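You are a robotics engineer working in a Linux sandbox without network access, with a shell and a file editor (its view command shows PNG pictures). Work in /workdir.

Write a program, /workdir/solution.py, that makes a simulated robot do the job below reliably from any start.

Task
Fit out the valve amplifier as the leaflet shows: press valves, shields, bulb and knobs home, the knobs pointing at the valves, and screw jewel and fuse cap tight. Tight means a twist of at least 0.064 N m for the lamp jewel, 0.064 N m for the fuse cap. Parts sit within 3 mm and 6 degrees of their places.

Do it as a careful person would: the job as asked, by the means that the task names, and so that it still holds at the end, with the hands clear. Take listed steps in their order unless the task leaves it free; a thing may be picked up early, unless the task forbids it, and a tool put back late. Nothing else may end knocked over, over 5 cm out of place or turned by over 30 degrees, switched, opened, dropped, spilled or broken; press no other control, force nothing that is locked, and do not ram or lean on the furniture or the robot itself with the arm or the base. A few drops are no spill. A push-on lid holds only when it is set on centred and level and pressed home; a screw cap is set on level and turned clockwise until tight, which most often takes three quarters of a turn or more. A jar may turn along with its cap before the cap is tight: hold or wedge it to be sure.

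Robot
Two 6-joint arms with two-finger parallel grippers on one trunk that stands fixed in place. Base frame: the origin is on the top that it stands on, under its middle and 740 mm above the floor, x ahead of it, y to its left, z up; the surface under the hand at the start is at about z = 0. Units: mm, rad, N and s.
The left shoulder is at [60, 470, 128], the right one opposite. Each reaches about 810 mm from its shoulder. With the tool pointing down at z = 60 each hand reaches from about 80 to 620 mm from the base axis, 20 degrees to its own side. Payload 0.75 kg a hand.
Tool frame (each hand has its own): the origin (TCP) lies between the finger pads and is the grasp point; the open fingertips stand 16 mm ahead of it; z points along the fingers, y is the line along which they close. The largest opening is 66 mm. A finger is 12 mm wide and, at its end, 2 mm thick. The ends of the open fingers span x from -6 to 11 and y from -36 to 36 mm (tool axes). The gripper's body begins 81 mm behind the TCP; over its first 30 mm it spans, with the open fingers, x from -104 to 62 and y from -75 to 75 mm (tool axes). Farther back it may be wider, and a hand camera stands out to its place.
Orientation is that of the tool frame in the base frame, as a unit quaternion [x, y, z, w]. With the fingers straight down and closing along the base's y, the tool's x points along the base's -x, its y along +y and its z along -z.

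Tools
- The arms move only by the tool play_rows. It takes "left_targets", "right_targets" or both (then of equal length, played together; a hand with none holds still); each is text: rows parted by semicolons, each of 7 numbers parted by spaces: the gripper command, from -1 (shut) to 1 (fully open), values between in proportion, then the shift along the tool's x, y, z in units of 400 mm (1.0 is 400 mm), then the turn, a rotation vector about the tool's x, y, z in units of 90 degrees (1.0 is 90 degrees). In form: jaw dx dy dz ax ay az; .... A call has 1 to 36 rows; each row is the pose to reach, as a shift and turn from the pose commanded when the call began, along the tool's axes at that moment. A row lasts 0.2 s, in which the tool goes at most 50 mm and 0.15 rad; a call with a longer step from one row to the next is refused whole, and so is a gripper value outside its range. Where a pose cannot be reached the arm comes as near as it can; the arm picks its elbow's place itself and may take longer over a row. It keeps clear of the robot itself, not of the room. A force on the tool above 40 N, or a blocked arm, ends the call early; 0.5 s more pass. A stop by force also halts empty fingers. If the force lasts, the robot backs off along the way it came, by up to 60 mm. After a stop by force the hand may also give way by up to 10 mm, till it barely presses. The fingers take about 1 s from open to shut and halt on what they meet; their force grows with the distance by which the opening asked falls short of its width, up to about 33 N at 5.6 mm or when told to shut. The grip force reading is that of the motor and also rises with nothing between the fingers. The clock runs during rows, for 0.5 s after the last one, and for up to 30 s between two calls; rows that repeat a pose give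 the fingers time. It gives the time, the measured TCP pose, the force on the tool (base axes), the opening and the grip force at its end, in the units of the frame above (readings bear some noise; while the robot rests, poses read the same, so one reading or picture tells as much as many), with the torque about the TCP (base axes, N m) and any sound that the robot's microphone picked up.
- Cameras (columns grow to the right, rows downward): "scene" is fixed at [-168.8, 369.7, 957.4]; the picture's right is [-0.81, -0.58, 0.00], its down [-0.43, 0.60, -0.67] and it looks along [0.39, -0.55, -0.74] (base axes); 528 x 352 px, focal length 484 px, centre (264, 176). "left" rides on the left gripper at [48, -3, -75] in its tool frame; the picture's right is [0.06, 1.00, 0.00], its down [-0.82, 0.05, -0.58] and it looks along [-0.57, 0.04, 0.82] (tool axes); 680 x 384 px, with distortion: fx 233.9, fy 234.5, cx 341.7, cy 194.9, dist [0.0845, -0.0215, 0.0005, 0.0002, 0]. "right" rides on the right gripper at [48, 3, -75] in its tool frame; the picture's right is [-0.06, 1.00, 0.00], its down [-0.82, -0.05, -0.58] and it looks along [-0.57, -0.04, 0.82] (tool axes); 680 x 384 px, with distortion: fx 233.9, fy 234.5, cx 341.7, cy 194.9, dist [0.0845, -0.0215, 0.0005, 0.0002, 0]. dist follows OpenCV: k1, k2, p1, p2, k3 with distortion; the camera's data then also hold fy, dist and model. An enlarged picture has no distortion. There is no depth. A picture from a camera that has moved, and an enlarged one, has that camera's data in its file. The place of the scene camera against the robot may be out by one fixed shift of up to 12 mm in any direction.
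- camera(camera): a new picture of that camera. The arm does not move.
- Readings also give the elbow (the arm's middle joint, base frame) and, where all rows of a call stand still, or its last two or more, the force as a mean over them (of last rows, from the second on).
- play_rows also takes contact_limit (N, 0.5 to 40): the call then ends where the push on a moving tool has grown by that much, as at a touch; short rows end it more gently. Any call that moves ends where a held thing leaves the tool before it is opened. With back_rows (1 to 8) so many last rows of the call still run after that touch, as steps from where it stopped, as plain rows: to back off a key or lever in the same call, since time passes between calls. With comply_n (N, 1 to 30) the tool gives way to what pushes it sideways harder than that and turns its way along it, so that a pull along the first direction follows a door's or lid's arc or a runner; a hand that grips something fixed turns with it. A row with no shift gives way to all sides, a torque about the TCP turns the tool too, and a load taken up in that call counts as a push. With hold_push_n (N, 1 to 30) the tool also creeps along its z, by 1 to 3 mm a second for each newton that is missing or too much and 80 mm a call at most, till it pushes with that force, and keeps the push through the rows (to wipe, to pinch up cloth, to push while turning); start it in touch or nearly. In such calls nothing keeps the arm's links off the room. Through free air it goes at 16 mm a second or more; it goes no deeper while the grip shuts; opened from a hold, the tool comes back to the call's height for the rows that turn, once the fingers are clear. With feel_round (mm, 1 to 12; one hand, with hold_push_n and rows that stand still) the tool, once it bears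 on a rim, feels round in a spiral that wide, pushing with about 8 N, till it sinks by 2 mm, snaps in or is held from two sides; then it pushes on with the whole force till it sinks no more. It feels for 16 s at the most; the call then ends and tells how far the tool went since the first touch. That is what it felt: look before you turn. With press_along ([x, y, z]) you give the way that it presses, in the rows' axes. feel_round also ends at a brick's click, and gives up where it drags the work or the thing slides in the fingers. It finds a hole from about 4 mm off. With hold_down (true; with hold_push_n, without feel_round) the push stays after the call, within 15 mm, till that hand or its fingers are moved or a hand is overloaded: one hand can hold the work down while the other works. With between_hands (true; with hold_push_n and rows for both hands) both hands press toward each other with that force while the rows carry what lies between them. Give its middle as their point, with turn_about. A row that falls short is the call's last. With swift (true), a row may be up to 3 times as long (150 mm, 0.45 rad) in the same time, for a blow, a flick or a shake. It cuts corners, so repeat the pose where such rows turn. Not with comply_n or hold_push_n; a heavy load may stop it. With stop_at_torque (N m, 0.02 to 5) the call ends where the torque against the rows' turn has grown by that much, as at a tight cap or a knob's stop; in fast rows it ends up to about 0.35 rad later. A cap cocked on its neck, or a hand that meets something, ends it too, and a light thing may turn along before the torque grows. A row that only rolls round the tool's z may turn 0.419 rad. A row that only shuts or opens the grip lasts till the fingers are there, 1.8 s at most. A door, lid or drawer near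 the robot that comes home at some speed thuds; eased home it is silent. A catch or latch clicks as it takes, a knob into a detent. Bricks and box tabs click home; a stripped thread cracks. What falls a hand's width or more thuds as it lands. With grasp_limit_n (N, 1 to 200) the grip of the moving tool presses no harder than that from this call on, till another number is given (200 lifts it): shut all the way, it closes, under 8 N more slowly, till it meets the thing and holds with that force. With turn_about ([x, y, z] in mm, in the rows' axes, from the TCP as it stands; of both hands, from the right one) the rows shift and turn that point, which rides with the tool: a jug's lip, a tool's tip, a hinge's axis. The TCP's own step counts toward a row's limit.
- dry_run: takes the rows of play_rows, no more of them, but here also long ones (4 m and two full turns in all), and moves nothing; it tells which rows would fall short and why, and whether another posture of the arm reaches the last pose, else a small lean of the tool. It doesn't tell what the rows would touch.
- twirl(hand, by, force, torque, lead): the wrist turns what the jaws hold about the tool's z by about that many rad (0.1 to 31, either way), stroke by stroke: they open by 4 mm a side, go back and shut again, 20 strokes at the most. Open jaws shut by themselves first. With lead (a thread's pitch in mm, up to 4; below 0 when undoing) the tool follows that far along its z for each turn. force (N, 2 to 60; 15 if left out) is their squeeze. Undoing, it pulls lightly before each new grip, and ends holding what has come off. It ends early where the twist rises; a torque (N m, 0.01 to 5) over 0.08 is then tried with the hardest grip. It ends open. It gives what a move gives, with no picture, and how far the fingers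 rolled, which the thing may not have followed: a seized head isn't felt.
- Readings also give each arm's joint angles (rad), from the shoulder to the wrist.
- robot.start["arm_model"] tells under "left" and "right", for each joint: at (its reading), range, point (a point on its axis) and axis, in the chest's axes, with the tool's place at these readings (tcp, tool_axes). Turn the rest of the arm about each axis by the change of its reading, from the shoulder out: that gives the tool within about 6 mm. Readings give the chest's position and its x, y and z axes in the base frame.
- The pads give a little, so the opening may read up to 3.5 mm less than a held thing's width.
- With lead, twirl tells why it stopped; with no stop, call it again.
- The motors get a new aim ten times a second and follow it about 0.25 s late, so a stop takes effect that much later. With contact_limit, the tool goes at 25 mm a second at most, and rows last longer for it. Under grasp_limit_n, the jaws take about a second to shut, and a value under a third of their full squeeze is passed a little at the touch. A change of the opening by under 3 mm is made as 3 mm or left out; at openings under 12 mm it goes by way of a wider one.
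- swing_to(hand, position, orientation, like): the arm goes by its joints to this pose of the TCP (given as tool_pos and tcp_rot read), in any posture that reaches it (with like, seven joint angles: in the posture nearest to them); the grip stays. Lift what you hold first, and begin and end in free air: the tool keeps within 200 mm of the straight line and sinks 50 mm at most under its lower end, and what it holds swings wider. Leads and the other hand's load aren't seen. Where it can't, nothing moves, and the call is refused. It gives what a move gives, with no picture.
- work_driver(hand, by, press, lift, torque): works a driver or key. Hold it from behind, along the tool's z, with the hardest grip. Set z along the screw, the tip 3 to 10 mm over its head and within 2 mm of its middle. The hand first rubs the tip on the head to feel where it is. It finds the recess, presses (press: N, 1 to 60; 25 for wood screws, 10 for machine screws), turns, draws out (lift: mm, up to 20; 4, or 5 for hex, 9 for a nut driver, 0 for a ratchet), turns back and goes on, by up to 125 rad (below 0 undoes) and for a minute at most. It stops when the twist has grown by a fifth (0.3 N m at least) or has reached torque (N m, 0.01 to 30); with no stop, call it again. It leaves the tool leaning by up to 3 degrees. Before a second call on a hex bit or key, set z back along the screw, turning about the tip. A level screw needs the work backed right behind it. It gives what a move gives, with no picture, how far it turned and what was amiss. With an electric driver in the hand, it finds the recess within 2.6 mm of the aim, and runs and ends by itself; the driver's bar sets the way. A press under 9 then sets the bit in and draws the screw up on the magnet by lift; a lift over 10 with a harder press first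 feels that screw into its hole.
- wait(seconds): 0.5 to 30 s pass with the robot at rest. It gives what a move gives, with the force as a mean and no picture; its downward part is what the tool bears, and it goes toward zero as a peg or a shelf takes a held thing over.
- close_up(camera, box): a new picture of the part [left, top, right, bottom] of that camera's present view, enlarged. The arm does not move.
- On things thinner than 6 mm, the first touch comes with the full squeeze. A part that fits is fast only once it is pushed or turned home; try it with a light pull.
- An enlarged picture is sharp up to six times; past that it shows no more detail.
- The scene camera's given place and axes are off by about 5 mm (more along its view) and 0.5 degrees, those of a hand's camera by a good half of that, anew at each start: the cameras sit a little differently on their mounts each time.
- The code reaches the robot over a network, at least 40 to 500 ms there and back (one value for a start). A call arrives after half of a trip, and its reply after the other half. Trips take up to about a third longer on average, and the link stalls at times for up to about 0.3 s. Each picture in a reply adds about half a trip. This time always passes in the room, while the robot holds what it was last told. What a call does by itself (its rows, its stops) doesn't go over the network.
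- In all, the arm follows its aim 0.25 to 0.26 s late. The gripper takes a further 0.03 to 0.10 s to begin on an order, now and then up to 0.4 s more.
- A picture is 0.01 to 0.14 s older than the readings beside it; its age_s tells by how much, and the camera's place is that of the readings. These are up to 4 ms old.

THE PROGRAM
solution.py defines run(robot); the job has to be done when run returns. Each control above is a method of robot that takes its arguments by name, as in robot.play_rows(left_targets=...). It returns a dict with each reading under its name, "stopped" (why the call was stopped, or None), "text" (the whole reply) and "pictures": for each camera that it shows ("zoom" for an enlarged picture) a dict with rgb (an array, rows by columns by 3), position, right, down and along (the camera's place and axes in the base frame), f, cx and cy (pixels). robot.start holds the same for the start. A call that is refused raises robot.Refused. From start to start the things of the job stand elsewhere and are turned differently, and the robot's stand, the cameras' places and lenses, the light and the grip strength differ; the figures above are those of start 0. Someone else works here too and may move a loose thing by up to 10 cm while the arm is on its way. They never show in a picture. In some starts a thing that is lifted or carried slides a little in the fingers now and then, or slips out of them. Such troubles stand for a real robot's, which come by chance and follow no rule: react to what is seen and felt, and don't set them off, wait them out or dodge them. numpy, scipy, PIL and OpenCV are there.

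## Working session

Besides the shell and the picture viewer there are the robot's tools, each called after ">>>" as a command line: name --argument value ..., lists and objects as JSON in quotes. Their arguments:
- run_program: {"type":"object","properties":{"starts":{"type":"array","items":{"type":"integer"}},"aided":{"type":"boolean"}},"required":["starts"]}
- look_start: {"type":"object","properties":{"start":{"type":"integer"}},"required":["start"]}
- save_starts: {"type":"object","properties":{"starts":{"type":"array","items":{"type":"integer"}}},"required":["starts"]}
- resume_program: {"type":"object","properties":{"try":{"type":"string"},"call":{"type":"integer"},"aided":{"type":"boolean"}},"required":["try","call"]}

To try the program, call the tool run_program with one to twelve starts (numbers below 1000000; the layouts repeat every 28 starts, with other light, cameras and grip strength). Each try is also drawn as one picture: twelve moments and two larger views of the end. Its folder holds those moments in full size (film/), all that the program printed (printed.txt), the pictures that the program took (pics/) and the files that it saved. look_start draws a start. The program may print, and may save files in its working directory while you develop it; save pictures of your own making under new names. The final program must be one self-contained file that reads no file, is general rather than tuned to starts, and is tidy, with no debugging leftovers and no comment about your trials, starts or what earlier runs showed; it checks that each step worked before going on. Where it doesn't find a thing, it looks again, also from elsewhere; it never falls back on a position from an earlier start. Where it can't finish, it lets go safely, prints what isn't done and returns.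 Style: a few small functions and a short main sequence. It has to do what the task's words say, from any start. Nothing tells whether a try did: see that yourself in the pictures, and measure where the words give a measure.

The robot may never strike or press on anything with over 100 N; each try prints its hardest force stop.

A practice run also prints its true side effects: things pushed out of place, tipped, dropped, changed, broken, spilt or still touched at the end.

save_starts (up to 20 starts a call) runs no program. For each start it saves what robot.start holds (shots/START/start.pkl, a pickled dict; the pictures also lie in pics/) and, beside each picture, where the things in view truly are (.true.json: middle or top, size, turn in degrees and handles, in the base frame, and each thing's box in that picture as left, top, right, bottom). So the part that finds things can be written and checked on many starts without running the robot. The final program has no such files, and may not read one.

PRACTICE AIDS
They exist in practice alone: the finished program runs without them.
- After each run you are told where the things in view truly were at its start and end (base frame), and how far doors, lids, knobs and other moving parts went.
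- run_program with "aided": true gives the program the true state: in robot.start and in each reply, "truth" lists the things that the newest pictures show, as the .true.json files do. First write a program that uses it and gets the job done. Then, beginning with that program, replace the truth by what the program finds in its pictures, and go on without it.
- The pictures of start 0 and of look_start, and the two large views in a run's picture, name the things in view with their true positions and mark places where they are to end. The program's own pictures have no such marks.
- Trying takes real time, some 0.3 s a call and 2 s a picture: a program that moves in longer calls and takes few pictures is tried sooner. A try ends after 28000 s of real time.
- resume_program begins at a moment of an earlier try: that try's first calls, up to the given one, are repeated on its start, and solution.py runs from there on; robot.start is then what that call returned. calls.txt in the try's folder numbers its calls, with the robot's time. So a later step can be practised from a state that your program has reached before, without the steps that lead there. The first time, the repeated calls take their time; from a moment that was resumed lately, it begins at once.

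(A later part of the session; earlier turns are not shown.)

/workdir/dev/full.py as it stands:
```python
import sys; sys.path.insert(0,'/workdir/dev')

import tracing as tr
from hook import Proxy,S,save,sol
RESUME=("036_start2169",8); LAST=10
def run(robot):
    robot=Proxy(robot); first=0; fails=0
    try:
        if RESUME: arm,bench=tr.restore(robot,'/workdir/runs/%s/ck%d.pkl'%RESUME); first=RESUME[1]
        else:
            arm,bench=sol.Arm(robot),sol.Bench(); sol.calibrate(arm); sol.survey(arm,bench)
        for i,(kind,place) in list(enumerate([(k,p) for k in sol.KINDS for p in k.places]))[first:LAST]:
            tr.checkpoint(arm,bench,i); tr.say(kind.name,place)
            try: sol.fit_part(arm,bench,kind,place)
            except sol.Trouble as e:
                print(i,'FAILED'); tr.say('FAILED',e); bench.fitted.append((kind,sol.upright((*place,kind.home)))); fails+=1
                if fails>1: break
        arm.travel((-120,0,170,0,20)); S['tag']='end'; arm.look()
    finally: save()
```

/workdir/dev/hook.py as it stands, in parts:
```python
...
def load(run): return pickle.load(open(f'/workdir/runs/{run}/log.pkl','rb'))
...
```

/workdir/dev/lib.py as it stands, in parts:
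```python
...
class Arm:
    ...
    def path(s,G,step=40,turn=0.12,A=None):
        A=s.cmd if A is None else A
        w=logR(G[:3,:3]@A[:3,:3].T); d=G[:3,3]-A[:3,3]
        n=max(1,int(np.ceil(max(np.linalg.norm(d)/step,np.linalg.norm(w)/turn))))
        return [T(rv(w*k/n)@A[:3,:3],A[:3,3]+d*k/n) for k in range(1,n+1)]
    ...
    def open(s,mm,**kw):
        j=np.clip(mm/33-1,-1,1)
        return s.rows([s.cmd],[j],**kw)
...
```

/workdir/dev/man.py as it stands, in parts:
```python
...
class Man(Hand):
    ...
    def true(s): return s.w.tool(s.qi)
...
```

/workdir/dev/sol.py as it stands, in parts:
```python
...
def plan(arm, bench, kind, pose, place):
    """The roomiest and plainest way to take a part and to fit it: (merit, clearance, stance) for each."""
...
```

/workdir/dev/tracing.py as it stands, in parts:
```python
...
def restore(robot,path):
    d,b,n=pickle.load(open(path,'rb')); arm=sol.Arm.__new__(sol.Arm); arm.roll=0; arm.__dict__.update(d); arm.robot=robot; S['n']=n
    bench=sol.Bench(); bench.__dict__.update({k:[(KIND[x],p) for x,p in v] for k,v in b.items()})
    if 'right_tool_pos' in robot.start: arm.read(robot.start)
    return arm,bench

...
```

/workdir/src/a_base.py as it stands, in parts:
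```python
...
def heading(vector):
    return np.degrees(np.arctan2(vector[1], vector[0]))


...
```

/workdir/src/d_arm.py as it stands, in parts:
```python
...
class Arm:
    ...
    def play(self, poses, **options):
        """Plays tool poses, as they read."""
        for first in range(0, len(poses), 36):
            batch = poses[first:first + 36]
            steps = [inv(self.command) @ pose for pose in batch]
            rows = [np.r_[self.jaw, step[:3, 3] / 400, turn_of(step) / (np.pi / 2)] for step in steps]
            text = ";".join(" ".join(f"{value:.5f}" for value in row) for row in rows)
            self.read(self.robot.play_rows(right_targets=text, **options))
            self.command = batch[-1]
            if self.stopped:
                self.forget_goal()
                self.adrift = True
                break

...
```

>>> run_program --starts '[20,21,22,23,24,25,26,27]'

```text
start 20: the program ran to its end; ended at 1112 s after 759 calls; force stops 0; side effects: none; picture: runs/042_start20/film.png
truly, at the start (base frame, mm): glass fuse middle [367.0, -399.0, 24.0], turned -87.0 degrees; small valve middle [272.0, -1.0, 43.0], turned -94.0 degrees; valve shield middle [261.0, -460.0, 40.0], turned -87.0 degrees; small valve middle [357.0, -6.0, 43.0], turned -94.0 degrees; valve shield middle [341.0, -455.0, 40.0], turned -87.0 degrees; small valve middle [442.0, -11.0, 43.0], turned -94.0 degrees; valve shield middle [421.0, -450.0, 40.0], turned -87.0 degrees; power valve middle [276.0, 53.0, 49.0], turned -94.0 degrees; power valve middle [360.0, 48.0, 49.0], turned -94.0 degrees; rectifier valve middle [445.0, 43.0, 57.0], turned -94.0 degrees; pilot bulb middle [248.0, -407.0, 21.0], turned -87.0 degrees; lamp jewel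 middle [307.0, -403.0, 20.0], turned -87.0 degrees; fuse cap middle [427.0, -396.0, 17.0], turned -87.0 degrees; pointer knob middle [164.0, -200.0, 8.0], turned -53.0 degrees; pointer knob middle [276.0, -165.0, 8.0], turned -111.0 degrees; pointer knob middle [258.0, -208.0, 8.0], turned -87.0 degrees
truly, at the end (base frame, mm): valve shield middle [378.0, -84.0, 83.0], turned -38.0 degrees; valve shield middle [378.0, -130.0, 83.0], turned -38.0 degrees; small valve middle [378.0, -176.0, 82.0], turned -104.0 degrees; valve shield middle [378.0, -176.0, 83.0], turned -38.0 degrees; power valve middle [379.0, -228.0, 95.0], turned -124.0 degrees; power valve middle [378.0, -280.0, 94.0], turned -113.0 degrees; rectifier valve middle [379.0, -334.0, 102.0], turned -113.0 degrees; lamp jewel middle [322.0, -301.0, 73.0], turned -76.0 degrees; fuse cap middle [322.0, -343.0, 77.0], turned -115.0 degrees; pointer knob middle [325.0, -126.0, 61.0], turned -90.0 degrees; pointer knob middle [325.0, -258.0, 61.0], turned -89.0 degrees; pointer knob middle [325.0, -214.0, 61.0], turned -90.0 degrees; pointer knob middle [325.0, -82.0, 61.0], turned -90.0 degrees; pointer knob middle [325.0, -170.0, 61.0], turned -90.0 degrees; ukulele leaflet middle [617.0, 440.0, 133.0], turned -90.0 degrees; spares board middle [341.0, -428.0, 10.0], turned -87.0 degrees

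start 21: the program ran to its end; ended at 1264 s after 785 calls; force stops 0; side effects: none; picture: runs/042_start21/film.png
truly, at the start (base frame, mm): glass fuse middle [347.0, -440.0, 24.0], turned -65.0 degrees; small valve middle [210.0, -25.0, 43.0], turned -84.0 degrees; valve shield middle [271.0, -536.0, 40.0], turned -65.0 degrees; small valve middle [294.0, -16.0, 43.0], turned -84.0 degrees; valve shield middle [343.0, -502.0, 40.0], turned -65.0 degrees; small valve middle [379.0, -7.0, 43.0], turned -84.0 degrees; valve shield middle [415.0, -467.0, 40.0], turned -65.0 degrees; power valve middle [204.0, 29.0, 49.0], turned -84.0 degrees; power valve middle [289.0, 38.0, 49.0], turned -84.0 degrees; rectifier valve middle [373.0, 47.0, 57.0], turned -84.0 degrees; pilot bulb middle [238.0, -492.0, 21.0], turned -65.0 degrees; lamp jewel middle [293.0, -466.0, 20.0], turned -65.0 degrees; fuse cap middle [401.0, -414.0, 17.0], turned -65.0 degrees; pointer knob middle [205.0, -93.0, 8.0], turned -62.0 degrees; pointer knob middle [238.0, -136.0, 8.0], turned -96.0 degrees; pointer knob middle [242.0, -177.0, 8.0], turned -72.0 degrees
truly, at the end (base frame, mm): valve shield middle [378.0, -130.0, 83.0], turned -2.0 degrees; valve shield middle [378.0, -176.0, 83.0], turned -3.0 degrees; valve shield middle [378.0, -84.0, 83.0], turned -2.0 degrees; power valve middle [378.0, -228.0, 94.0], turned -114.0 degrees; power valve middle [378.0, -280.0, 94.0], turned -104.0 degrees; rectifier valve middle [378.0, -334.0, 102.0], turned -114.0 degrees; lamp jewel middle [322.0, -301.0, 73.0], turned -32.0 degrees; fuse cap middle [322.0, -343.0, 77.0], turned -62.0 degrees; pointer knob middle [325.0, -170.0, 61.0], turned -90.0 degrees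; pointer knob middle [325.0, -214.0, 61.0], turned -90.0 degrees; pointer knob middle [325.0, -126.0, 61.0], turned -89.0 degrees; pointer knob middle [325.0, -82.0, 61.0], turned -90.0 degrees; pointer knob middle [325.0, -258.0, 61.0], turned -90.0 degrees; ukulele leaflet middle [617.0, 440.0, 133.0], turned -90.0 degrees; valve block middle [291.0, 12.0, 10.0], turned -84.0 degrees; ukulele back middle [378.0, 708.0, 13.0], turned -180.0 degrees
knob: it is not where it was seen

start 22: the program ran to its end; ended at 1058 s after 757 calls; force stops 0; side effects: none; picture: runs/042_start22/film.png
truly, at the start (base frame, mm): glass fuse middle [333.0, -449.0, 24.0], turned -96.0 degrees; small valve middle [195.0, 10.0, 43.0], turned -88.0 degrees; valve shield middle [218.0, -491.0, 40.0], turned -96.0 degrees; small valve middle [279.0, 14.0, 43.0], turned -88.0 degrees; valve shield middle [298.0, -500.0, 40.0], turned -96.0 degrees; small valve middle [364.0, 18.0, 43.0], turned -88.0 degrees; valve shield middle [377.0, -508.0, 40.0], turned -96.0 degrees; power valve middle [192.0, 64.0, 49.0], turned -88.0 degrees; power valve middle [277.0, 68.0, 49.0], turned -88.0 degrees; rectifier valve middle [362.0, 72.0, 57.0], turned -88.0 degrees; lamp jewel middle [273.0, -443.0, 20.0], turned -96.0 degrees; fuse cap middle [393.0, -456.0, 17.0], turned -96.0 degrees; pointer knob middle [178.0, -75.0, 8.0], turned -65.0 degrees; pointer knob middle [251.0, -145.0, 8.0], turned -118.0 degrees; pointer knob middle [187.0, -157.0, 8.0], turned -75.0 degrees; pointer knob middle [283.0, -219.0, 8.0], turned -63.0 degrees
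truly, at the end (base frame, mm): valve shield middle [378.0, -84.0, 83.0], turned -40.0 degrees; valve shield middle [378.0, -130.0, 83.0], turned -40.0 degrees; small valve middle [378.0, -176.0, 82.0], turned -107.0 degrees; valve shield middle [378.0, -176.0, 83.0], turned -38.0 degrees; power valve middle [378.0, -228.0, 94.0], turned -128.0 degrees; power valve middle [378.0, -281.0, 95.0], turned -108.0 degrees; rectifier valve middle [378.0, -334.0, 102.0], turned -118.0 degrees; lamp jewel middle [322.0, -301.0, 73.0], turned -77.0 degrees; fuse cap middle [322.0, -343.0, 77.0], turned -64.0 degrees; pointer knob middle [325.0, -82.0, 61.0], turned -90.0 degrees; pointer knob middle [325.0, -214.0, 61.0], turned -90.0 degrees; pointer knob middle [325.0, -126.0, 61.0], turned -89.0 degrees; pointer knob middle [325.0, -258.0, 61.0], turned -90.0 degrees; pointer knob middle [325.0, -170.0, 61.0], turned -90.0 degrees; brace rest middle [198.0, 448.0, 4.0], turned -90.0 degrees; valve block middle [278.0, 42.0, 10.0], turned -88.0 degrees

start 23: the program ran to its end; ended at 1161 s after 775 calls; force stops 6, the hardest at 51 N; side effects: none; picture: runs/042_start23/film.png
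truly, at the start (base frame, mm): glass fuse middle [321.0, -421.0, 24.0], turned -71.0 degrees; small valve middle [218.0, 12.0, 43.0], turned -102.0 degrees; valve shield middle [235.0, -508.0, 40.0], turned -71.0 degrees; small valve middle [301.0, -6.0, 43.0], turned -102.0 degrees; valve shield middle [310.0, -482.0, 40.0], turned -71.0 degrees; small valve middle [384.0, -24.0, 43.0], turned -102.0 degrees; valve shield middle [386.0, -456.0, 40.0], turned -71.0 degrees; power valve middle [229.0, 65.0, 49.0], turned -102.0 degrees; power valve middle [312.0, 46.0, 49.0], turned -102.0 degrees; rectifier valve middle [395.0, 28.0, 57.0], turned -102.0 degrees; pilot bulb middle [208.0, -460.0, 21.0], turned -71.0 degrees; lamp jewel middle [264.0, -441.0, 20.0], turned -71.0 degrees; fuse cap middle [378.0, -402.0, 17.0], turned -71.0 degrees; pointer knob middle [220.0, -86.0, 8.0], turned -71.0 degrees; pointer knob middle [181.0, -134.0, 8.0], turned -109.0 degrees; pointer knob middle [180.0, -200.0, 8.0], turned -71.0 degrees
truly, at the end (base frame, mm): small valve middle [378.0, -84.0, 82.0], turned -123.0 degrees; valve shield middle [378.0, -84.0, 83.0], turned -7.0 degrees; small valve middle [378.0, -130.0, 82.0], turned -113.0 degrees; valve shield middle [378.0, -176.0, 83.0], turned -21.0 degrees; small valve middle [378.0, -176.0, 82.0], turned -122.0 degrees; valve shield middle [378.0, -130.0, 83.0], turned -20.0 degrees; power valve middle [379.0, -228.0, 94.0], turned -132.0 degrees; power valve middle [379.0, -280.0, 94.0], turned -113.0 degrees; rectifier valve middle [378.0, -334.0, 102.0], turned -133.0 degrees; lamp jewel middle [322.0, -301.0, 73.0], turned -64.0 degrees; fuse cap middle [322.0, -343.0, 77.0], turned -58.0 degrees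; pointer knob middle [325.0, -126.0, 61.0], turned -90.0 degrees; pointer knob middle [325.0, -214.0, 61.0], turned -90.0 degrees; pointer knob middle [325.0, -82.0, 61.0], turned -90.0 degrees; pointer knob middle [287.0, -187.0, 8.0], turned -23.0 degrees; pointer knob middle [325.0, -170.0, 61.0], turned -90.0 degrees
knob: there is no room for the hand
knob: there is no room for the hand
knob: the hand does not get down to it
knob: there is no room for the hand
knob: there is no room for the hand
Stopped because there is no room for the hand. Not fitted: 1 x knob.

start 24: the program ran to its end; ended at 1206 s after 768 calls; force stops 0; side effects: none; picture: runs/042_start24/film.png
truly, at the start (base frame, mm): glass fuse middle [334.0, -425.0, 24.0], turned -93.0 degrees; small valve middle [148.0, 11.0, 43.0], turned -98.0 degrees; valve shield middle [221.0, -473.0, 40.0], turned -93.0 degrees; small valve middle [232.0, -1.0, 43.0], turned -98.0 degrees; valve shield middle [301.0, -477.0, 40.0], turned -93.0 degrees; small valve middle [316.0, -14.0, 43.0], turned -98.0 degrees; valve shield middle [381.0, -482.0, 40.0], turned -93.0 degrees; power valve middle [156.0, 65.0, 49.0], turned -98.0 degrees; power valve middle [240.0, 52.0, 49.0], turned -98.0 degrees; rectifier valve middle [324.0, 40.0, 57.0], turned -98.0 degrees; pilot bulb middle [215.0, -418.0, 21.0], turned -93.0 degrees; lamp jewel middle [274.0, -422.0, 20.0], turned -93.0 degrees; fuse cap middle [394.0, -429.0, 17.0], turned -93.0 degrees; pointer knob middle [223.0, -101.0, 8.0], turned -60.0 degrees; pointer knob middle [175.0, -196.0, 8.0], turned -130.0 degrees; pointer knob middle [227.0, -178.0, 8.0], turned -67.0 degrees
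truly, at the end (base frame, mm): valve shield middle [378.0, -84.0, 83.0], turned -40.0 degrees; valve shield middle [378.0, -130.0, 83.0], turned -41.0 degrees; valve shield middle [378.0, -176.0, 83.0], turned -42.0 degrees; power valve middle [378.0, -228.0, 94.0], turned -138.0 degrees; power valve middle [378.0, -280.0, 94.0], turned -108.0 degrees; rectifier valve middle [377.0, -334.0, 102.0], turned -118.0 degrees; lamp jewel middle [322.0, -301.0, 73.0], turned -71.0 degrees; fuse cap middle [322.0, -343.0, 77.0], turned -81.0 degrees; pointer knob middle [325.0, -126.0, 61.0], turned -90.0 degrees; pointer knob middle [325.0, -258.0, 61.0], turned -90.0 degrees; pointer knob middle [325.0, -170.0, 61.0], turned -90.0 degrees; pointer knob middle [325.0, -82.0, 61.0], turned -90.0 degrees; pointer knob middle [325.0, -214.0, 61.0], turned -89.0 degrees; valve block middle [236.0, 28.0, 10.0], turned -99.0 degrees; spares board middle [304.0, -450.0, 10.0], turned -94.0 degrees; brace rest middle [198.0, 448.0, 4.0], turned -90.0 degrees
knob: it is not where it was seen

start 25: the program ran to its end; ended at 1107 s after 790 calls; force stops 0; side effects: none; picture: runs/042_start25/film.png
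truly, at the start (base frame, mm): glass fuse middle [334.0, -446.0, 24.0], turned -94.0 degrees; small valve middle [203.0, -25.0, 43.0], turned -85.0 degrees; valve shield middle [220.0, -492.0, 40.0], turned -94.0 degrees; small valve middle [288.0, -18.0, 43.0], turned -85.0 degrees; valve shield middle [300.0, -497.0, 40.0], turned -94.0 degrees; small valve middle [373.0, -11.0, 43.0], turned -85.0 degrees; valve shield middle [380.0, -503.0, 40.0], turned -94.0 degrees; power valve middle [199.0, 29.0, 49.0], turned -85.0 degrees; power valve middle [283.0, 36.0, 49.0], turned -85.0 degrees; rectifier valve middle [368.0, 42.0, 57.0], turned -85.0 degrees; lamp jewel middle [274.0, -441.0, 20.0], turned -94.0 degrees; fuse cap middle [394.0, -450.0, 17.0], turned -94.0 degrees; pointer knob middle [148.0, -187.0, 8.0], turned -73.0 degrees; pointer knob middle [216.0, -111.0, 8.0], turned -101.0 degrees; pointer knob middle [278.0, -223.0, 8.0], turned -94.0 degrees; pointer knob middle [253.0, -170.0, 8.0], turned 2.0 degrees
truly, at the end (base frame, mm): valve shield middle [378.0, -84.0, 83.0], turned -38.0 degrees; valve shield middle [378.0, -176.0, 83.0], turned -41.0 degrees; valve shield middle [378.0, -130.0, 83.0], turned -42.0 degrees; power valve middle [378.0, -228.0, 94.0], turned -115.0 degrees; power valve middle [378.0, -280.0, 94.0], turned -106.0 degrees; rectifier valve middle [378.0, -334.0, 102.0], turned -115.0 degrees; lamp jewel middle [322.0, -301.0, 73.0], turned -74.0 degrees; fuse cap middle [322.0, -343.0, 77.0], turned -61.0 degrees; pointer knob middle [325.0, -126.0, 61.0], turned -90.0 degrees; pointer knob middle [325.0, -170.0, 61.0], turned -91.0 degrees; pointer knob middle [325.0, -258.0, 61.0], turned -90.0 degrees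; pointer knob middle [325.0, -82.0, 61.0], turned -91.0 degrees; pointer knob middle [325.0, -214.0, 61.0], turned -90.0 degrees; ukulele leaflet middle [617.0, 440.0, 133.0], turned -90.0 degrees; valve block middle [286.0, 9.0, 10.0], turned -86.0 degrees; spares board middle [304.0, -470.0, 10.0], turned -94.0 degrees
knob: it is not where it was seen

start 26: the program ran to its end; ended at 1031 s after 763 calls; force stops 0; side effects: none; picture: runs/042_start26/film.png
truly, at the start (base frame, mm): glass fuse middle [383.0, -414.0, 24.0], turned -82.0 degrees; small valve middle [196.0, -15.0, 43.0], turned -82.0 degrees; valve shield middle [281.0, -482.0, 40.0], turned -82.0 degrees; small valve middle [281.0, -3.0, 43.0], turned -82.0 degrees; valve shield middle [361.0, -472.0, 40.0], turned -82.0 degrees; small valve middle [365.0, 9.0, 43.0], turned -82.0 degrees; valve shield middle [440.0, -461.0, 40.0], turned -82.0 degrees; power valve middle [189.0, 38.0, 49.0], turned -82.0 degrees; power valve middle [273.0, 50.0, 49.0], turned -82.0 degrees; rectifier valve middle [357.0, 63.0, 57.0], turned -82.0 degrees; lamp jewel middle [324.0, -422.0, 20.0], turned -82.0 degrees; fuse cap middle [442.0, -406.0, 17.0], turned -82.0 degrees; pointer knob middle [152.0, -171.0, 8.0], turned -39.0 degrees; pointer knob middle [202.0, -105.0, 8.0], turned -103.0 degrees; pointer knob middle [271.0, -145.0, 8.0], turned -84.0 degrees; pointer knob middle [210.0, -219.0, 8.0], turned -15.0 degrees
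truly, at the end (base frame, mm): valve shield middle [378.0, -176.0, 83.0], turned -37.0 degrees; valve shield middle [378.0, -84.0, 83.0], turned -37.0 degrees; valve shield middle [378.0, -130.0, 83.0], turned -37.0 degrees; power valve middle [378.0, -228.0, 94.0], turned -122.0 degrees; power valve middle [378.0, -280.0, 94.0], turned -102.0 degrees; rectifier valve middle [378.0, -335.0, 102.0], turned -111.0 degrees; lamp jewel middle [322.0, -301.0, 73.0], turned -61.0 degrees; fuse cap middle [322.0, -343.0, 77.0], turned -106.0 degrees; pointer knob middle [325.0, -126.0, 61.0], turned -90.0 degrees; pointer knob middle [325.0, -214.0, 61.0], turned -90.0 degrees; pointer knob middle [325.0, -258.0, 61.0], turned -90.0 degrees; pointer knob middle [325.0, -82.0, 61.0], turned -90.0 degrees; pointer knob middle [325.0, -170.0, 61.0], turned -90.0 degrees; ukulele leaflet middle [617.0, 440.0, 133.0], turned -90.0 degrees; valve block middle [277.0, 25.0, 10.0], turned -82.0 degrees; spares board middle [357.0, -444.0, 10.0], turned -82.0 degrees

start 27: the program ran to its end; ended at 1480 s after 943 calls; force stops 0; side effects: none; picture: runs/042_start27/film.png
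truly, at the start (base frame, mm): glass fuse middle [373.0, -486.0, 24.0], turned -117.0 degrees; small valve middle [163.0, 12.0, 43.0], turned -90.0 degrees; valve shield middle [250.0, -483.0, 40.0], turned -117.0 degrees; small valve middle [248.0, 12.0, 43.0], turned -90.0 degrees; valve shield middle [322.0, -520.0, 40.0], turned -117.0 degrees; small valve middle [333.0, 12.0, 43.0], turned -90.0 degrees; valve shield middle [393.0, -556.0, 40.0], turned -117.0 degrees; power valve middle [163.0, 66.0, 49.0], turned -90.0 degrees; power valve middle [248.0, 66.0, 49.0], turned -90.0 degrees; rectifier valve middle [333.0, 66.0, 57.0], turned -90.0 degrees; pilot bulb middle [266.0, -431.0, 21.0], turned -117.0 degrees; lamp jewel middle [320.0, -458.0, 20.0], turned -117.0 degrees; fuse cap middle [426.0, -513.0, 17.0], turned -117.0 degrees; pointer knob middle [171.0, -188.0, 8.0], turned -75.0 degrees; pointer knob middle [241.0, -62.0, 8.0], turned -128.0 degrees; pointer knob middle [275.0, -150.0, 8.0], turned -108.0 degrees
truly, at the end (base frame, mm): valve shield middle [378.0, -130.0, 83.0], turned -72.0 degrees; small valve middle [378.0, -130.0, 82.0], turned -110.0 degrees; valve shield middle [378.0, -84.0, 83.0], turned -57.0 degrees; valve shield middle [378.0, -176.0, 83.0], turned -40.0 degrees; power valve middle [378.0, -229.0, 94.0], turned -130.0 degrees; power valve middle [378.0, -280.0, 94.0], turned -110.0 degrees; rectifier valve middle [377.0, -335.0, 103.0], turned -121.0 degrees; lamp jewel middle [322.0, -301.0, 73.0], turned -85.0 degrees; fuse cap middle [322.0, -343.0, 77.0], turned -75.0 degrees; pointer knob middle [325.0, -126.0, 61.0], turned -90.0 degrees; pointer knob middle [325.0, -214.0, 61.0], turned -90.0 degrees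; pointer knob middle [325.0, -258.0, 61.0], turned -90.0 degrees; pointer knob middle [325.0, -82.0, 61.0], turned -90.0 degrees; pointer knob middle [325.0, -170.0, 61.0], turned -90.0 degrees; ukulele leaflet middle [617.0, 440.0, 133.0], turned -90.0 degrees; valve block middle [248.0, 40.0, 10.0], turned -90.0 degrees
bulb: it does not go into its place
knob: it is askew in the fingers
```

View /workdir/runs/042_start23/film.png

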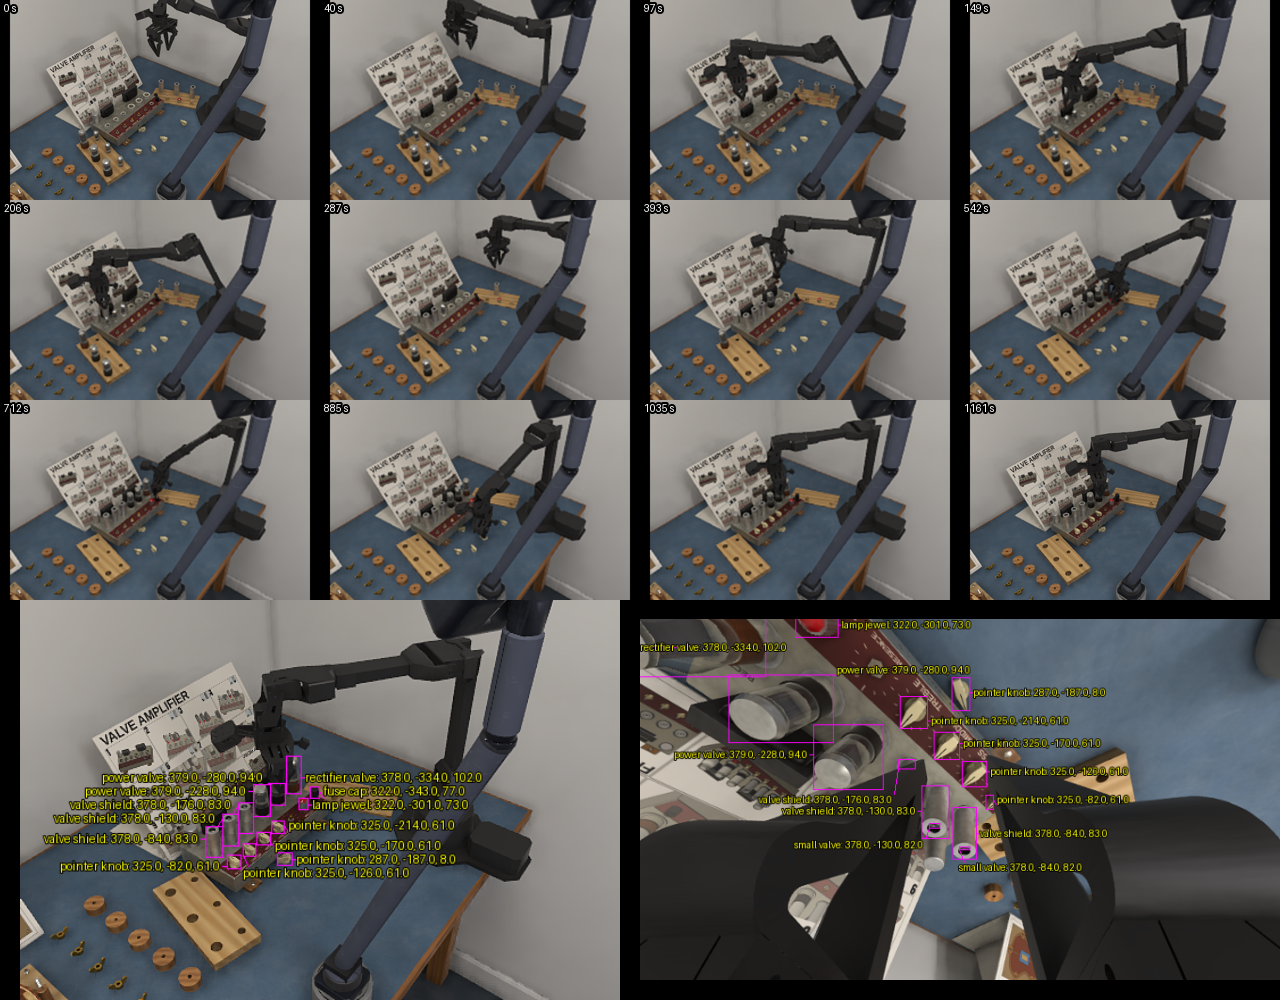

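```bash
cd /workdir; tail -100 runs/042_start23/calls.txt | awk '{printf "%s; ",$0} END{print ""}' | sed 's/play_rows/p/g; s/ s / /g'; ls runs/042_start23/pics/*.png | tail -22 | xargs -n1 basename | tr '\n' ' '; ls runs/042_start23 runs/042_start23/film
```

```text
676 962.4 p; 677 963.6 p; 678 964.8 p; 679 966.0 p; 680 967.7 p; 681 970.1 p; 682 972.0 p; 683 972.8 p; 684 972.9 close_up; 685 973.8 p; 686 974.6 p; 687 975.4 p; 688 976.2 p; 689 977.0 p; 690 977.8 p; 691 978.6 p; 692 979.4 p; 693 980.2 p; 694 981.1 p; 695 982.1 p; 696 983.1 p; 697 984.1 p; 698 985.3 p; 699 987.1 p; 700 990.4 p; 701 990.4 close_up; 702 992.1 p; 703 996.0 p; 704 998.9 p; 705 999.7 p; 706 999.8 close_up; 707 1000.8 p; 708 1001.7 p; 709 1002.5 p; 710 1003.5 p; 711 1004.7 p; 712 1005.9 p; 713 1007.6 p; 714 1009.6 p; 715 1011.5 p; 716 1012.2 p; 717 1012.4 close_up; 718 1013.2 p; 719 1014.1 p; 720 1014.9 p; 721 1015.7 p; 722 1016.6 p; 723 1017.4 p; 724 1018.2 p; 725 1019.0 p; 726 1019.8 p; 727 1020.7 p; 728 1021.7 p; 729 1022.9 p; 730 1024.3 p; 731 1025.3 p; 732 1026.8 p; 733 1028.4 p; 734 1031.1 p; 735 1031.2 close_up; 736 1033.0 p; 737 1033.8 swing_to; 738 1034.8 p; 739 1037.4 p; 740 1037.5 close_up; 741 1061.0 p; 742 1061.1 close_up; 743 1062.8 p; 744 1063.6 swing_to; 745 1064.6 p; 746 1066.8 p; 747 1066.9 close_up; 748 1088.0 p; 749 1088.1 close_up; 750 1089.5 p; 751 1092.0 p; 752 1094.9 p; 753 1095.9 p; 754 1096.1 close_up; 755 1097.2 p; 756 1098.1 p; 757 1099.1 p; 758 1100.1 p; 759 1101.8 p; 760 1102.6 swing_to; 761 1103.6 p; 762 1106.5 p; 763 1106.6 close_up; 764 1129.3 p; 765 1129.4 close_up; 766 1131.1 p; 767 1131.9 swing_to; 768 1132.9 p; 769 1135.6 p; 770 1135.7 close_up; 771 1157.6 p; 772 1157.7 close_up; 773 1159.6 p; 774 1160.4 swing_to; 775 1161.4 p; 
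651_zoom.png 656_zoom.png 668_zoom.png 687_zoom.png 692_zoom.png 704_zoom.png 722_zoom.png 727_zoom.png 738_zoom.png 756_zoom.png 761_zoom.png 772_zoom.png 790_zoom.png 796_zoom.png 798_zoom.png 803_zoom.png 805_zoom.png 811_zoom.png 820_zoom.png 822_zoom.png 827_zoom.png 830_zoom.png runs/042_start23:
calls.txt
film
film.png
pics
printed.txt
solution.py

runs/042_start23/film:
00_0s.png
01_40s.png
02_97s.png
03_149s.png
04_206s.png
05_287s.png
06_393s.png
07_542s.png
08_712s.png
09_885s.png
10_1035s.png
11_1161s.png
```

```bash
cd /workdir; sed -i 's/^RESUME=.*/RESUME=None; LAST=18/' dev/full.py; cp dev/full.py solution.py; python - <<'E'
import cv2,numpy as np
ims=[cv2.imread(f'runs/042_start23/film/{n}.png') for n in ('00_0s','08_712s','09_885s','10_1035s')]
print(ims[0].shape)
h,w=ims[0].shape[:2]
ims=[cv2.resize(i[int(h*.45):int(h*.95),int(w*.2):int(w*.8)],None,fx=2,fy=2,interpolation=cv2.INTER_CUBIC) for i in ims]
cv2.imwrite('view/a.png',np.vstack([np.hstack(ims[:2]),np.hstack(ims[2:])]))
E
```

```text
(400, 640, 3)
```

View /workdir/view/a.png

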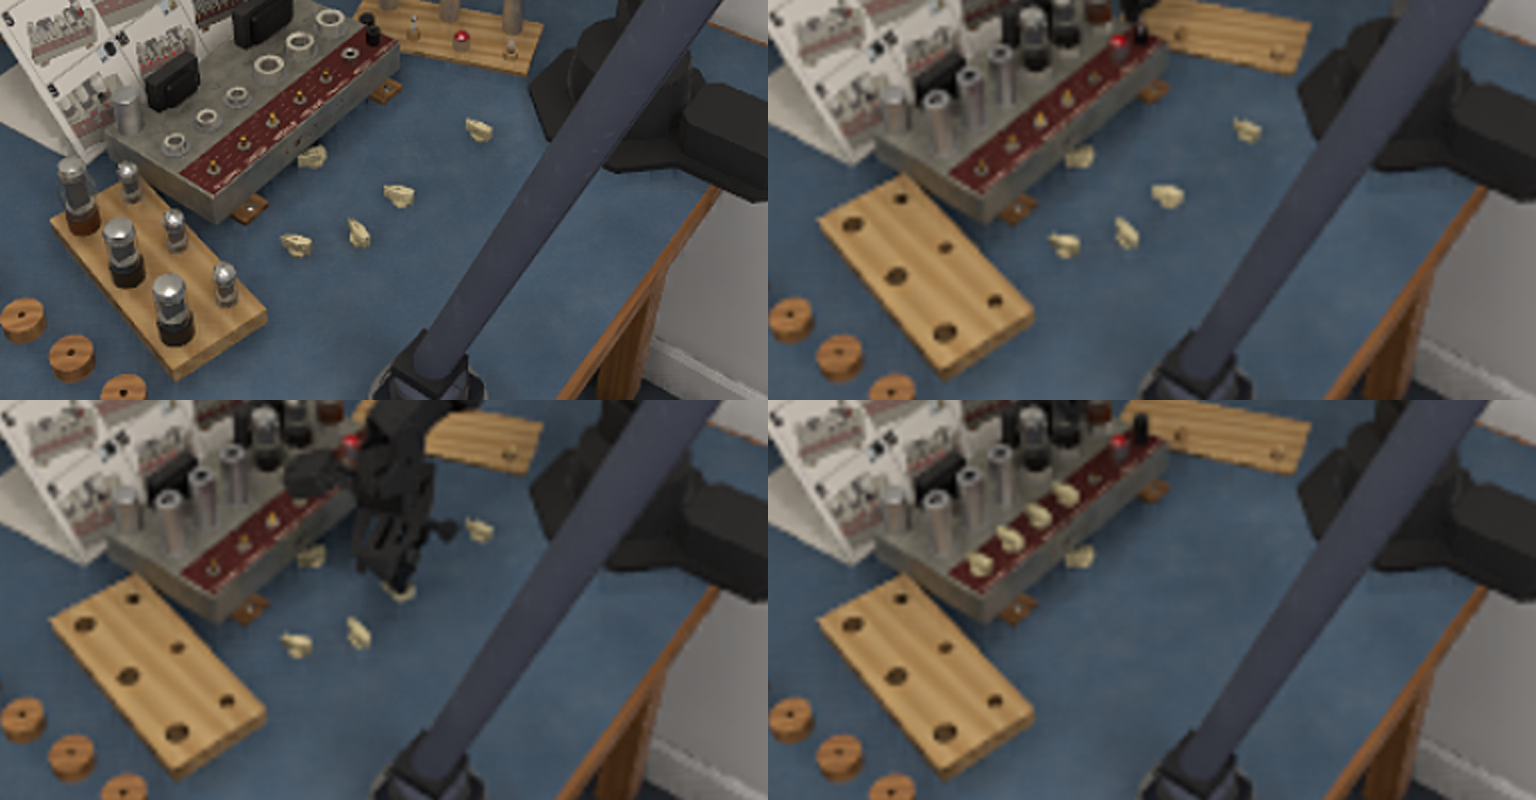

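>>> run_program --starts '[23,27]' --aided true

```text
start 23: the program ran to its end; ended at 1222 s after 793 calls; force stops 5, the hardest at 52 N; side effects: none; picture: runs/043_start23/film.png
truly, at the start (base frame, mm): glass fuse middle [321.0, -421.0, 24.0], turned -71.0 degrees; small valve middle [218.0, 12.0, 43.0], turned -102.0 degrees; valve shield middle [235.0, -508.0, 40.0], turned -71.0 degrees; small valve middle [301.0, -6.0, 43.0], turned -102.0 degrees; valve shield middle [310.0, -482.0, 40.0], turned -71.0 degrees; small valve middle [384.0, -24.0, 43.0], turned -102.0 degrees; valve shield middle [386.0, -456.0, 40.0], turned -71.0 degrees; power valve middle [229.0, 65.0, 49.0], turned -102.0 degrees; power valve middle [312.0, 46.0, 49.0], turned -102.0 degrees; rectifier valve middle [395.0, 28.0, 57.0], turned -102.0 degrees; pilot bulb middle [208.0, -460.0, 21.0], turned -71.0 degrees; lamp jewel middle [264.0, -441.0, 20.0], turned -71.0 degrees; fuse cap middle [378.0, -402.0, 17.0], turned -71.0 degrees; pointer knob middle [220.0, -86.0, 8.0], turned -71.0 degrees; pointer knob middle [181.0, -134.0, 8.0], turned -109.0 degrees; pointer knob middle [180.0, -200.0, 8.0], turned -71.0 degrees
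truly, at the end (base frame, mm): valve shield middle [378.0, -84.0, 83.0], turned -6.0 degrees; small valve middle [378.0, -130.0, 82.0], turned -113.0 degrees; valve shield middle [378.0, -176.0, 83.0], turned -21.0 degrees; small valve middle [378.0, -176.0, 82.0], turned -120.0 degrees; valve shield middle [378.0, -130.0, 83.0], turned -21.0 degrees; power valve middle [378.0, -228.0, 94.0], turned -132.0 degrees; power valve middle [379.0, -280.0, 94.0], turned -112.0 degrees; rectifier valve middle [379.0, -334.0, 102.0], turned -132.0 degrees; lamp jewel middle [322.0, -301.0, 73.0], turned -47.0 degrees; fuse cap middle [322.0, -343.0, 77.0], turned -60.0 degrees; pointer knob middle [325.0, -126.0, 61.0], turned -90.0 degrees; pointer knob middle [325.0, -214.0, 61.0], turned -90.0 degrees; pointer knob middle [325.0, -82.0, 61.0], turned -93.0 degrees; pointer knob middle [287.0, -187.0, 8.0], turned -23.0 degrees; pointer knob middle [325.0, -170.0, 61.0], turned -90.0 degrees; valve block middle [307.0, 21.0, 10.0], turned -102.0 degrees
17 knob: there is no room for the hand; 17 knob: the hand does not get down to it; 17 knob: there is no room for the hand; 17 knob: there is no room for the hand; 17 knob: there is no room for the hand; 17 FAILED

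start 27: the program ran to its end; ended at 1204 s after 788 calls; force stops 0; side effects: none; picture: runs/043_start27/film.png
truly, at the start (base frame, mm): glass fuse middle [373.0, -486.0, 24.0], turned -117.0 degrees; small valve middle [163.0, 12.0, 43.0], turned -90.0 degrees; valve shield middle [250.0, -483.0, 40.0], turned -117.0 degrees; small valve middle [248.0, 12.0, 43.0], turned -90.0 degrees; valve shield middle [322.0, -520.0, 40.0], turned -117.0 degrees; small valve middle [333.0, 12.0, 43.0], turned -90.0 degrees; valve shield middle [393.0, -556.0, 40.0], turned -117.0 degrees; power valve middle [163.0, 66.0, 49.0], turned -90.0 degrees; power valve middle [248.0, 66.0, 49.0], turned -90.0 degrees; rectifier valve middle [333.0, 66.0, 57.0], turned -90.0 degrees; pilot bulb middle [266.0, -431.0, 21.0], turned -117.0 degrees; lamp jewel middle [320.0, -458.0, 20.0], turned -117.0 degrees; fuse cap middle [426.0, -513.0, 17.0], turned -117.0 degrees; pointer knob middle [171.0, -188.0, 8.0], turned -75.0 degrees; pointer knob middle [241.0, -62.0, 8.0], turned -128.0 degrees; pointer knob middle [275.0, -150.0, 8.0], turned -108.0 degrees
truly, at the end (base frame, mm): valve shield middle [378.0, -130.0, 83.0], turned -73.0 degrees; small valve middle [378.0, -129.0, 82.0], turned -110.0 degrees; valve shield middle [378.0, -84.0, 83.0], turned -41.0 degrees; valve shield middle [378.0, -176.0, 83.0], turned -57.0 degrees; power valve middle [378.0, -228.0, 94.0], turned -130.0 degrees; power valve middle [378.0, -280.0, 94.0], turned -110.0 degrees; rectifier valve middle [377.0, -334.0, 102.0], turned -121.0 degrees; lamp jewel middle [322.0, -301.0, 73.0], turned -86.0 degrees; fuse cap middle [322.0, -343.0, 77.0], turned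 -78.0 degrees; pointer knob middle [325.0, -126.0, 61.0], turned -90.0 degrees; pointer knob middle [325.0, -214.0, 61.0], turned -90.0 degrees; pointer knob middle [325.0, -258.0, 61.0], turned -90.0 degrees; pointer knob middle [325.0, -82.0, 61.0], turned -90.0 degrees; pointer knob middle [325.0, -170.0, 61.0], turned -89.0 degrees; ukulele leaflet middle [617.0, 440.0, 133.0], turned -90.0 degrees; valve block middle [248.0, 40.0, 10.0], turned -90.0 degrees
```

```bash
cd /workdir; grep -n "STOP\|^== 1[3-7]" runs/043_start23/trace.txt | cut -c1-200; awk '/^== 17 /,/^== 18 /' runs/043_start23/trace.txt | cut -c1-200 | head -60; python dev/summ.py 043
```

```text
477:    STOP 450 stopped in row 11 (right hand): the torque grew by the amount asked; the commanded pose is now the measured one
486:    STOP 461 stopped in row 3 (right hand): the torque grew by the amount asked; the commanded pose is now the measured one
589:    STOP 573 stopped in row 14 (right hand): the torque grew by the amount asked; the commanded pose is now the measured one
598:    STOP 584 stopped in row 3 (right hand): the torque grew by the amount asked; the commanded pose is now the measured one
601:== 13 call 586 t 876
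651:== 14 call 629 t 942
701:== 15 call 672 t 992
740:== 16 call 706 t 1031
789:== 17 call 747 t 1096
806:    STOP 762 stopped in row 1 (right hand): the force on the tool passed its limit at 47 N (the readings are from after the stop); the commanded pose is now the measured one
811:    STOP 764 stopped in row 2 (right hand): the force on the tool passed its limit at 44 N (the readings are from after the stop); the commanded pose is now the measured one
814:    STOP 765 stopped in row 2 (right hand): the force on the tool passed its limit at 49 N (the readings are from after the stop); the commanded pose is now the measured one
817:    STOP 766 stopped in row 2 (right hand): the force on the tool passed its limit at 52 N (the readings are from after the stop); the commanded pose is now the measured one
821:    STOP 767 stopped in row 2 (right hand): the force on the tool passed its limit at 44 N (the readings are from after the stop); the commanded pose is now the measured one
== 17 call 747 t 1096
knob (-56.1, -48)
    748 take z 125.0 yaw 0 err 3.3 -3.7 1.0 -0.4 0.9 push 0 F [ 0 -1 -2] T 0.01 o 19.5
    750 take z 122.9 yaw 50 err 0.6 -0.8 -1.1 -0.3 -0.1 push 0 F [2 4 2] T -0.01 o 19.5
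  pic67 take like 0.92 crisp 0.94 at [-92.6  19.7 -51.5] head 67 tilt 0.0
  pic67 take like 0.92 crisp 0.94 at [-92.6  19.7 -51.5] head 67 tilt 0.0
TROUBLE knob: there is no room for the hand
    752 letgo z 147.2 yaw 50 err 0.7 0.1 -0.3 -0.0 0.1 push 0 F [ 0  0 -2] T 0.00 o 19.5
    754 letgo z 148.6 yaw 50 err 0.7 -0.1 1.1 -0.0 0.2 push 0 F [ 1  0 -3] T 0.01 o 19.5
    755 lookout z 241.2 yaw 0 err 0.1 0.2 1.2 0.1 -0.1 push 0 F [ 1  0 -2] T 0.05 o 19.5
  survey [('kn', -92, 20)]
    757 take z 124.5 yaw 51 err -0.6 0.5 0.5 0.1 0.3 push 0 F [-3 -3 -1] T 0.01 o 19.5
  pic69 take like 0.88 crisp 0.96 at [-92.9  19.9 -51.5] head 67 tilt 0.0
  pic69 take like 0.88 crisp 0.96 at [-92.9  19.9 -51.5] head 67 tilt 0.0
    760 take z 124.9 yaw 27 err -1.1 -1.4 0.9 -0.1 -0.0 push 0 F [1 4 0] T -0.10 o 27.5
    761 take z -0.1 yaw 26 err -0.6 0.8 10.7 -0.7 1.1 push 0 F [-19 -18  28] T -0.59 o 28.5
    762 stops so far: 1, the hardest at 47 N
    STOP 762 stopped in row 1 (right hand): the force on the tool passed its limit at 47 N (the readings are from after the stop); the commanded pose is now the measured one
    762 take z -0.4 yaw 27 err -0.6 0.4 22.5 -0.3 1.4 push 0 F [-4 -3  3] T -0.02 o 27.5
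  pic70 take like 0.83 crisp 0.90 at [-90.6  20.1 -51.5] head 67 tilt 0.0
  pic70 take like 0.81 crisp 0.87 at [-90.4  20.3 -51.5] head 67 tilt 0.0
    764 stops so far: 2, the hardest at 47 N
    STOP 764 stopped in row 2 (right hand): the force on the tool passed its limit at 44 N (the readings are from after the stop); the commanded pose is now the measured one
    764 take z -0.1 yaw 26 err -2.7 0.7 27.7 -1.6 2.5 push 0 F [ 0 -2  2] T 0.11 o 27.5
    765 stops so far: 3, the hardest at 49 N
    STOP 765 stopped in row 2 (right hand): the force on the tool passed its limit at 49 N (the readings are from after the stop); the commanded pose is now the measured one
    765 take z 0.1 yaw 24 err -2.5 1.4 31.9 -2.6 3.4 push 0 F [-3 -2  4] T -0.07 o 27.5
    766 stops so far: 4, the hardest at 52 N
    STOP 766 stopped in row 2 (right hand): the force on the tool passed its limit at 52 N (the readings are from after the stop); the commanded pose is now the measured one
    766 take z 0.2 yaw 24 err -2.4 1.7 36.6 -3.5 4.6 push 0 F [-2 -2  3] T -0.07 o 27.5
TROUBLE knob: the hand does not get down to it
    767 stops so far: 5, the hardest at 52 N
    STOP 767 stopped in row 2 (right hand): the force on the tool passed its limit at 44 N (the readings are from after the stop); the commanded pose is now the measured one
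    767 letgo z 0.0 yaw 22 err -0.1 0.7 -23.7 -1.4 1.0 push 0 F [ 0  0 -1] T -0.06 o 27.5
    768 stops so far: 5, the hardest at 52 N
    768 letgo z 131.0 yaw 22 err 0.9 1.7 7.0 -0.0 0.7 push 0 F [ 1  1 -3] T 0.08 o 27.5
    769 stops so far: 5, the hardest at 52 N
    770 stops so far: 5, the hardest at 52 N
    770 letgo z 131.2 yaw 22 err 0.7 1.7 7.2 -0.1 0.6 push 0 F [1 2 0] T -0.04 o 27.5
    771 stops so far: 5, the hardest at 52 N
    771 lookout z 240.8 yaw 20 err 1.0 0.3 0.8 0.2 0.1 push 0 F [ 0 -2 -3] T 0.04 o 27.5
  survey [('kn', -93, 21)]
    773 stops so far: 5, the hardest at 52 N
    773 take z 124.9 yaw 50 err 0.4 0.9 0.9 -0.2 0.2 push 0 F [-2 -3 -2] T -0.02 o 27.5
  pic72 take like 0.93 crisp 0.96 at [-92.4  19.9 -51.5] head 67 tilt 0.0
  pic72 take like 0.93 crisp 0.96 at [-92.4  19.9 -51.5] head 67 tilt 0.0
TROUBLE knob: there is no room for the hand
    775 stops so far: 5, the hardest at 52 N
    775 letgo z 147.4 yaw 51 err 0.3 0.9 -0.1 0.1 0.3 push 0 F [ 0  1 -3] T -0.01 o 27.5
    776 stops so far: 5, the hardest at 52 N
    777 stops so far: 5, the hardest at 52 N
    777 letgo z 148.5 yaw 51 err 0.0 0.8 1.0 -0.1 0.1 push 0 F [ 1  1 -2] T 0.00 o 27.5
    778 stops so far: 5, the hardest at 52 N
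    778 lookout z 240.9 yaw -20 err 0.4 0.6 0.9 0.1 -0.1 push 0 F [ 0  1 -2] T 0.02 o 27.5
  survey [('kn', -92, 20)]
    780 stops so far: 5, the hardest at 52 N
    780 take z 122.9 yaw 50 err -1.8 0.8 -1.1 0.0 -0.3 push 0 F [-1  0  1] T 0.01 o 27.5
  pic74 take like 0.93 crisp 0.96 at [-92.5  19.8 -51.5] head 67 tilt 0.0
  pic74 take like 0.93 crisp 0.96 at [-92.5  19.8 -51.5] head 67 tilt 0.0
TROUBLE knob: there is no room for the hand
043_start23 t ['1096'] 1: e1.8,-0.1,-0.1/1 | 2: e1.4,-0.3,-2.4/1 | 7: e1.8,0.2,-1.3/1 | 10: s9 T-0.14 STOP2 | 12: s10 T-0.11 STOP2 | 13: miss1 | 14: miss1 | 16: miss1 | 17: STOP5 FAILED
043_start27 t ['1158'] 10: s9 T-0.15 STOP2 | 12: s10 T-0.10 STOP2 | 14: e-0.1,0.4,0.6/4 | 15: miss1 | 16: miss1
```

```bash
cd /workdir; cat dev/t_plan2.py | head -30; cat > dev/t_gap.py <<'E'
from hook import *
import tracing as tr, glob
class R: 
    start=pickle.load(open(sorted(glob.glob('/workdir/shots/*/start.pkl'))[0],'rb'))
    def __init__(s): s.start={}
rows=[]
for d in sorted(glob.glob('/workdir/runs/03[246]_*')+glob.glob('/workdir/runs/043*')):
    for i in range(18):
        try: arm,bench=tr.restore(R(),d+f'/ck{i}.pkl')
        except Exception as e: continue
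        kind,place=[(k,p) for k in sol.KINDS for p in k.places][i]
        if sys.argv[1]=='knob' and not kind.pointed or sys.argv[1]!='knob' and kind.pointed: continue
        stock=[p for p in bench.loose if p[0] is kind]
        if not stock: continue
        pl=[(sol.plan(arm,bench,*p,place),p) for p in stock]
        (a,b),p=max(pl,key=lambda x:x[0][0][0]+x[0][1][0])
        if a[1]<4 or b[1]<2.5: print(os.path.basename(d),i,kind.name,'gap %.1f there %.1f'%(a[1],b[1]),a[2].round(),'head %.0f'%sol.heading(p[1][:3,0]),b[2][3:].round(),flush=True)
E
cd dev; OMP_NUM_THREADS=1 timeout 550 python t_gap.py knob > /tmp/k.txt & OMP_NUM_THREADS=1 timeout 550 python t_gap.py other > /tmp/o.txt; wait; cat /tmp/k.txt; echo; cat /tmp/o.txt; rm -f trace.txt
```

```text
from hook import *
from sol import *
import json,glob
class R: pass
def setup(s):
    st=pickle.load(open(f'/workdir/shots/{s}/start.pkl','rb')); r=R(); r.start=st; a=Arm(r); a.chassis=upright((378,-210,51.5))
    Tt={}
    for f in glob.glob(f'/workdir/shots/{s}/pics/*.true.json'):
        for t in json.load(open(f))['things']:
            if t['name'] in TRUE: Tt[tuple(t['centre'])]=t
    for d in glob.glob(f'/workdir/runs/024_start{s}'):
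        for rr in load(os.path.basename(d)):
            for t in rr['truth'] or []:
                if t['name'] in TRUE: Tt[tuple(t['centre'])]=t
    b=Bench()
    for t in Tt.values():
        k=KIND[TRUE[t['name']]]; P=inv(a.chassis)@upright(t['centre'],t['yaw']+90); P[2,3]=TABLE+k.foot; b.loose.append((k,P))
    return a,b
def terms(arm, stance, hand, obstacles):
    tool = tool_pose(stance, PADS)
    points = apply(tool, hand)[:, None]
    beside = norm(np.maximum(np.abs(points[..., :2] - obstacles[:, :2]) - obstacles[:, 2:4], 0), axis=2) - obstacles[:, 4]
    over = points[..., 2] - obstacles[:, 5]
    g = np.where(over > 0, np.hypot(np.maximum(beside, 0), over), beside)
    i,j=np.unravel_index(g.argmin(),g.shape)
    wrist = apply(tool, (0, 0, -200)) - arm.shoulder()
    return 'gap %.0f hand %s obs %s | reach %.0f lifted %.0f rad %.0f'%(g.min(),hand[i].round(),obstacles[j].round(),norm(wrist),norm(wrist+(0,0,110)),norm(wrist[:2]))
if __name__=='__main__':
  for s in (1,6,10,17):
    a,b=setup(s); k=KINDS[0]
032_start40 17 knob gap 3.4 there 11.6 [-92.  46. -37. -10.  30.] head -50 [ 0. 30.]
034_start42 17 knob gap 3.0 there 11.6 [-92.   5. -37. -12.  30.] head -52 [ 0. 30.]
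036_start2140 17 knob gap 3.5 there 11.6 [-92.  46. -37. -11.  30.] head -51 [-0. 30.]
036_start2198 17 knob gap 2.7 there 11.6 [-92.   5. -37. -12.  30.] head -52 [-0. 30.]
043_start23 17 knob gap -2.9 there 7.5 [-92.  20. -39.  57.   0.] head 67 [-0.  0.]
```

```bash
cd /workdir; python - <<'E'
import json,glob,numpy as np
f=sorted(glob.glob('shots/*/pics/*scene*.true.json')+glob.glob('start0/pics/*scene*.true.json'))
print(len(f))
for g in f[:2]:
    T=json.load(open(g)); T=T if isinstance(T,list) else T.get('things',T)
    print(g,[ (t['name'],t.get('centre'),t.get('size'),t.get('yaw')) for t in T if t['name'] in('valve block','spares board')])
    for nm,parts in (('valve block',('small valve','power valve','rectifier valve')),('spares board',('valve shield','pilot bulb','lamp jewel','glass fuse','fuse cap'))):
        b=[t for t in T if t['name']==nm]
        if not b: continue
        b=b[0]; a=np.radians(b['yaw']); Rm=np.array([[np.cos(a),np.sin(a)],[-np.sin(a),np.cos(a)]])
        print(nm,[(t['name'],(Rm@(np.array(t['centre'][:2])-b['centre'][:2])).round().tolist()) for t in T if t['name'] in parts])
E
```

```text
20
shots/0/pics/000_scene.true.json []
shots/1/pics/000_scene.true.json []
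```

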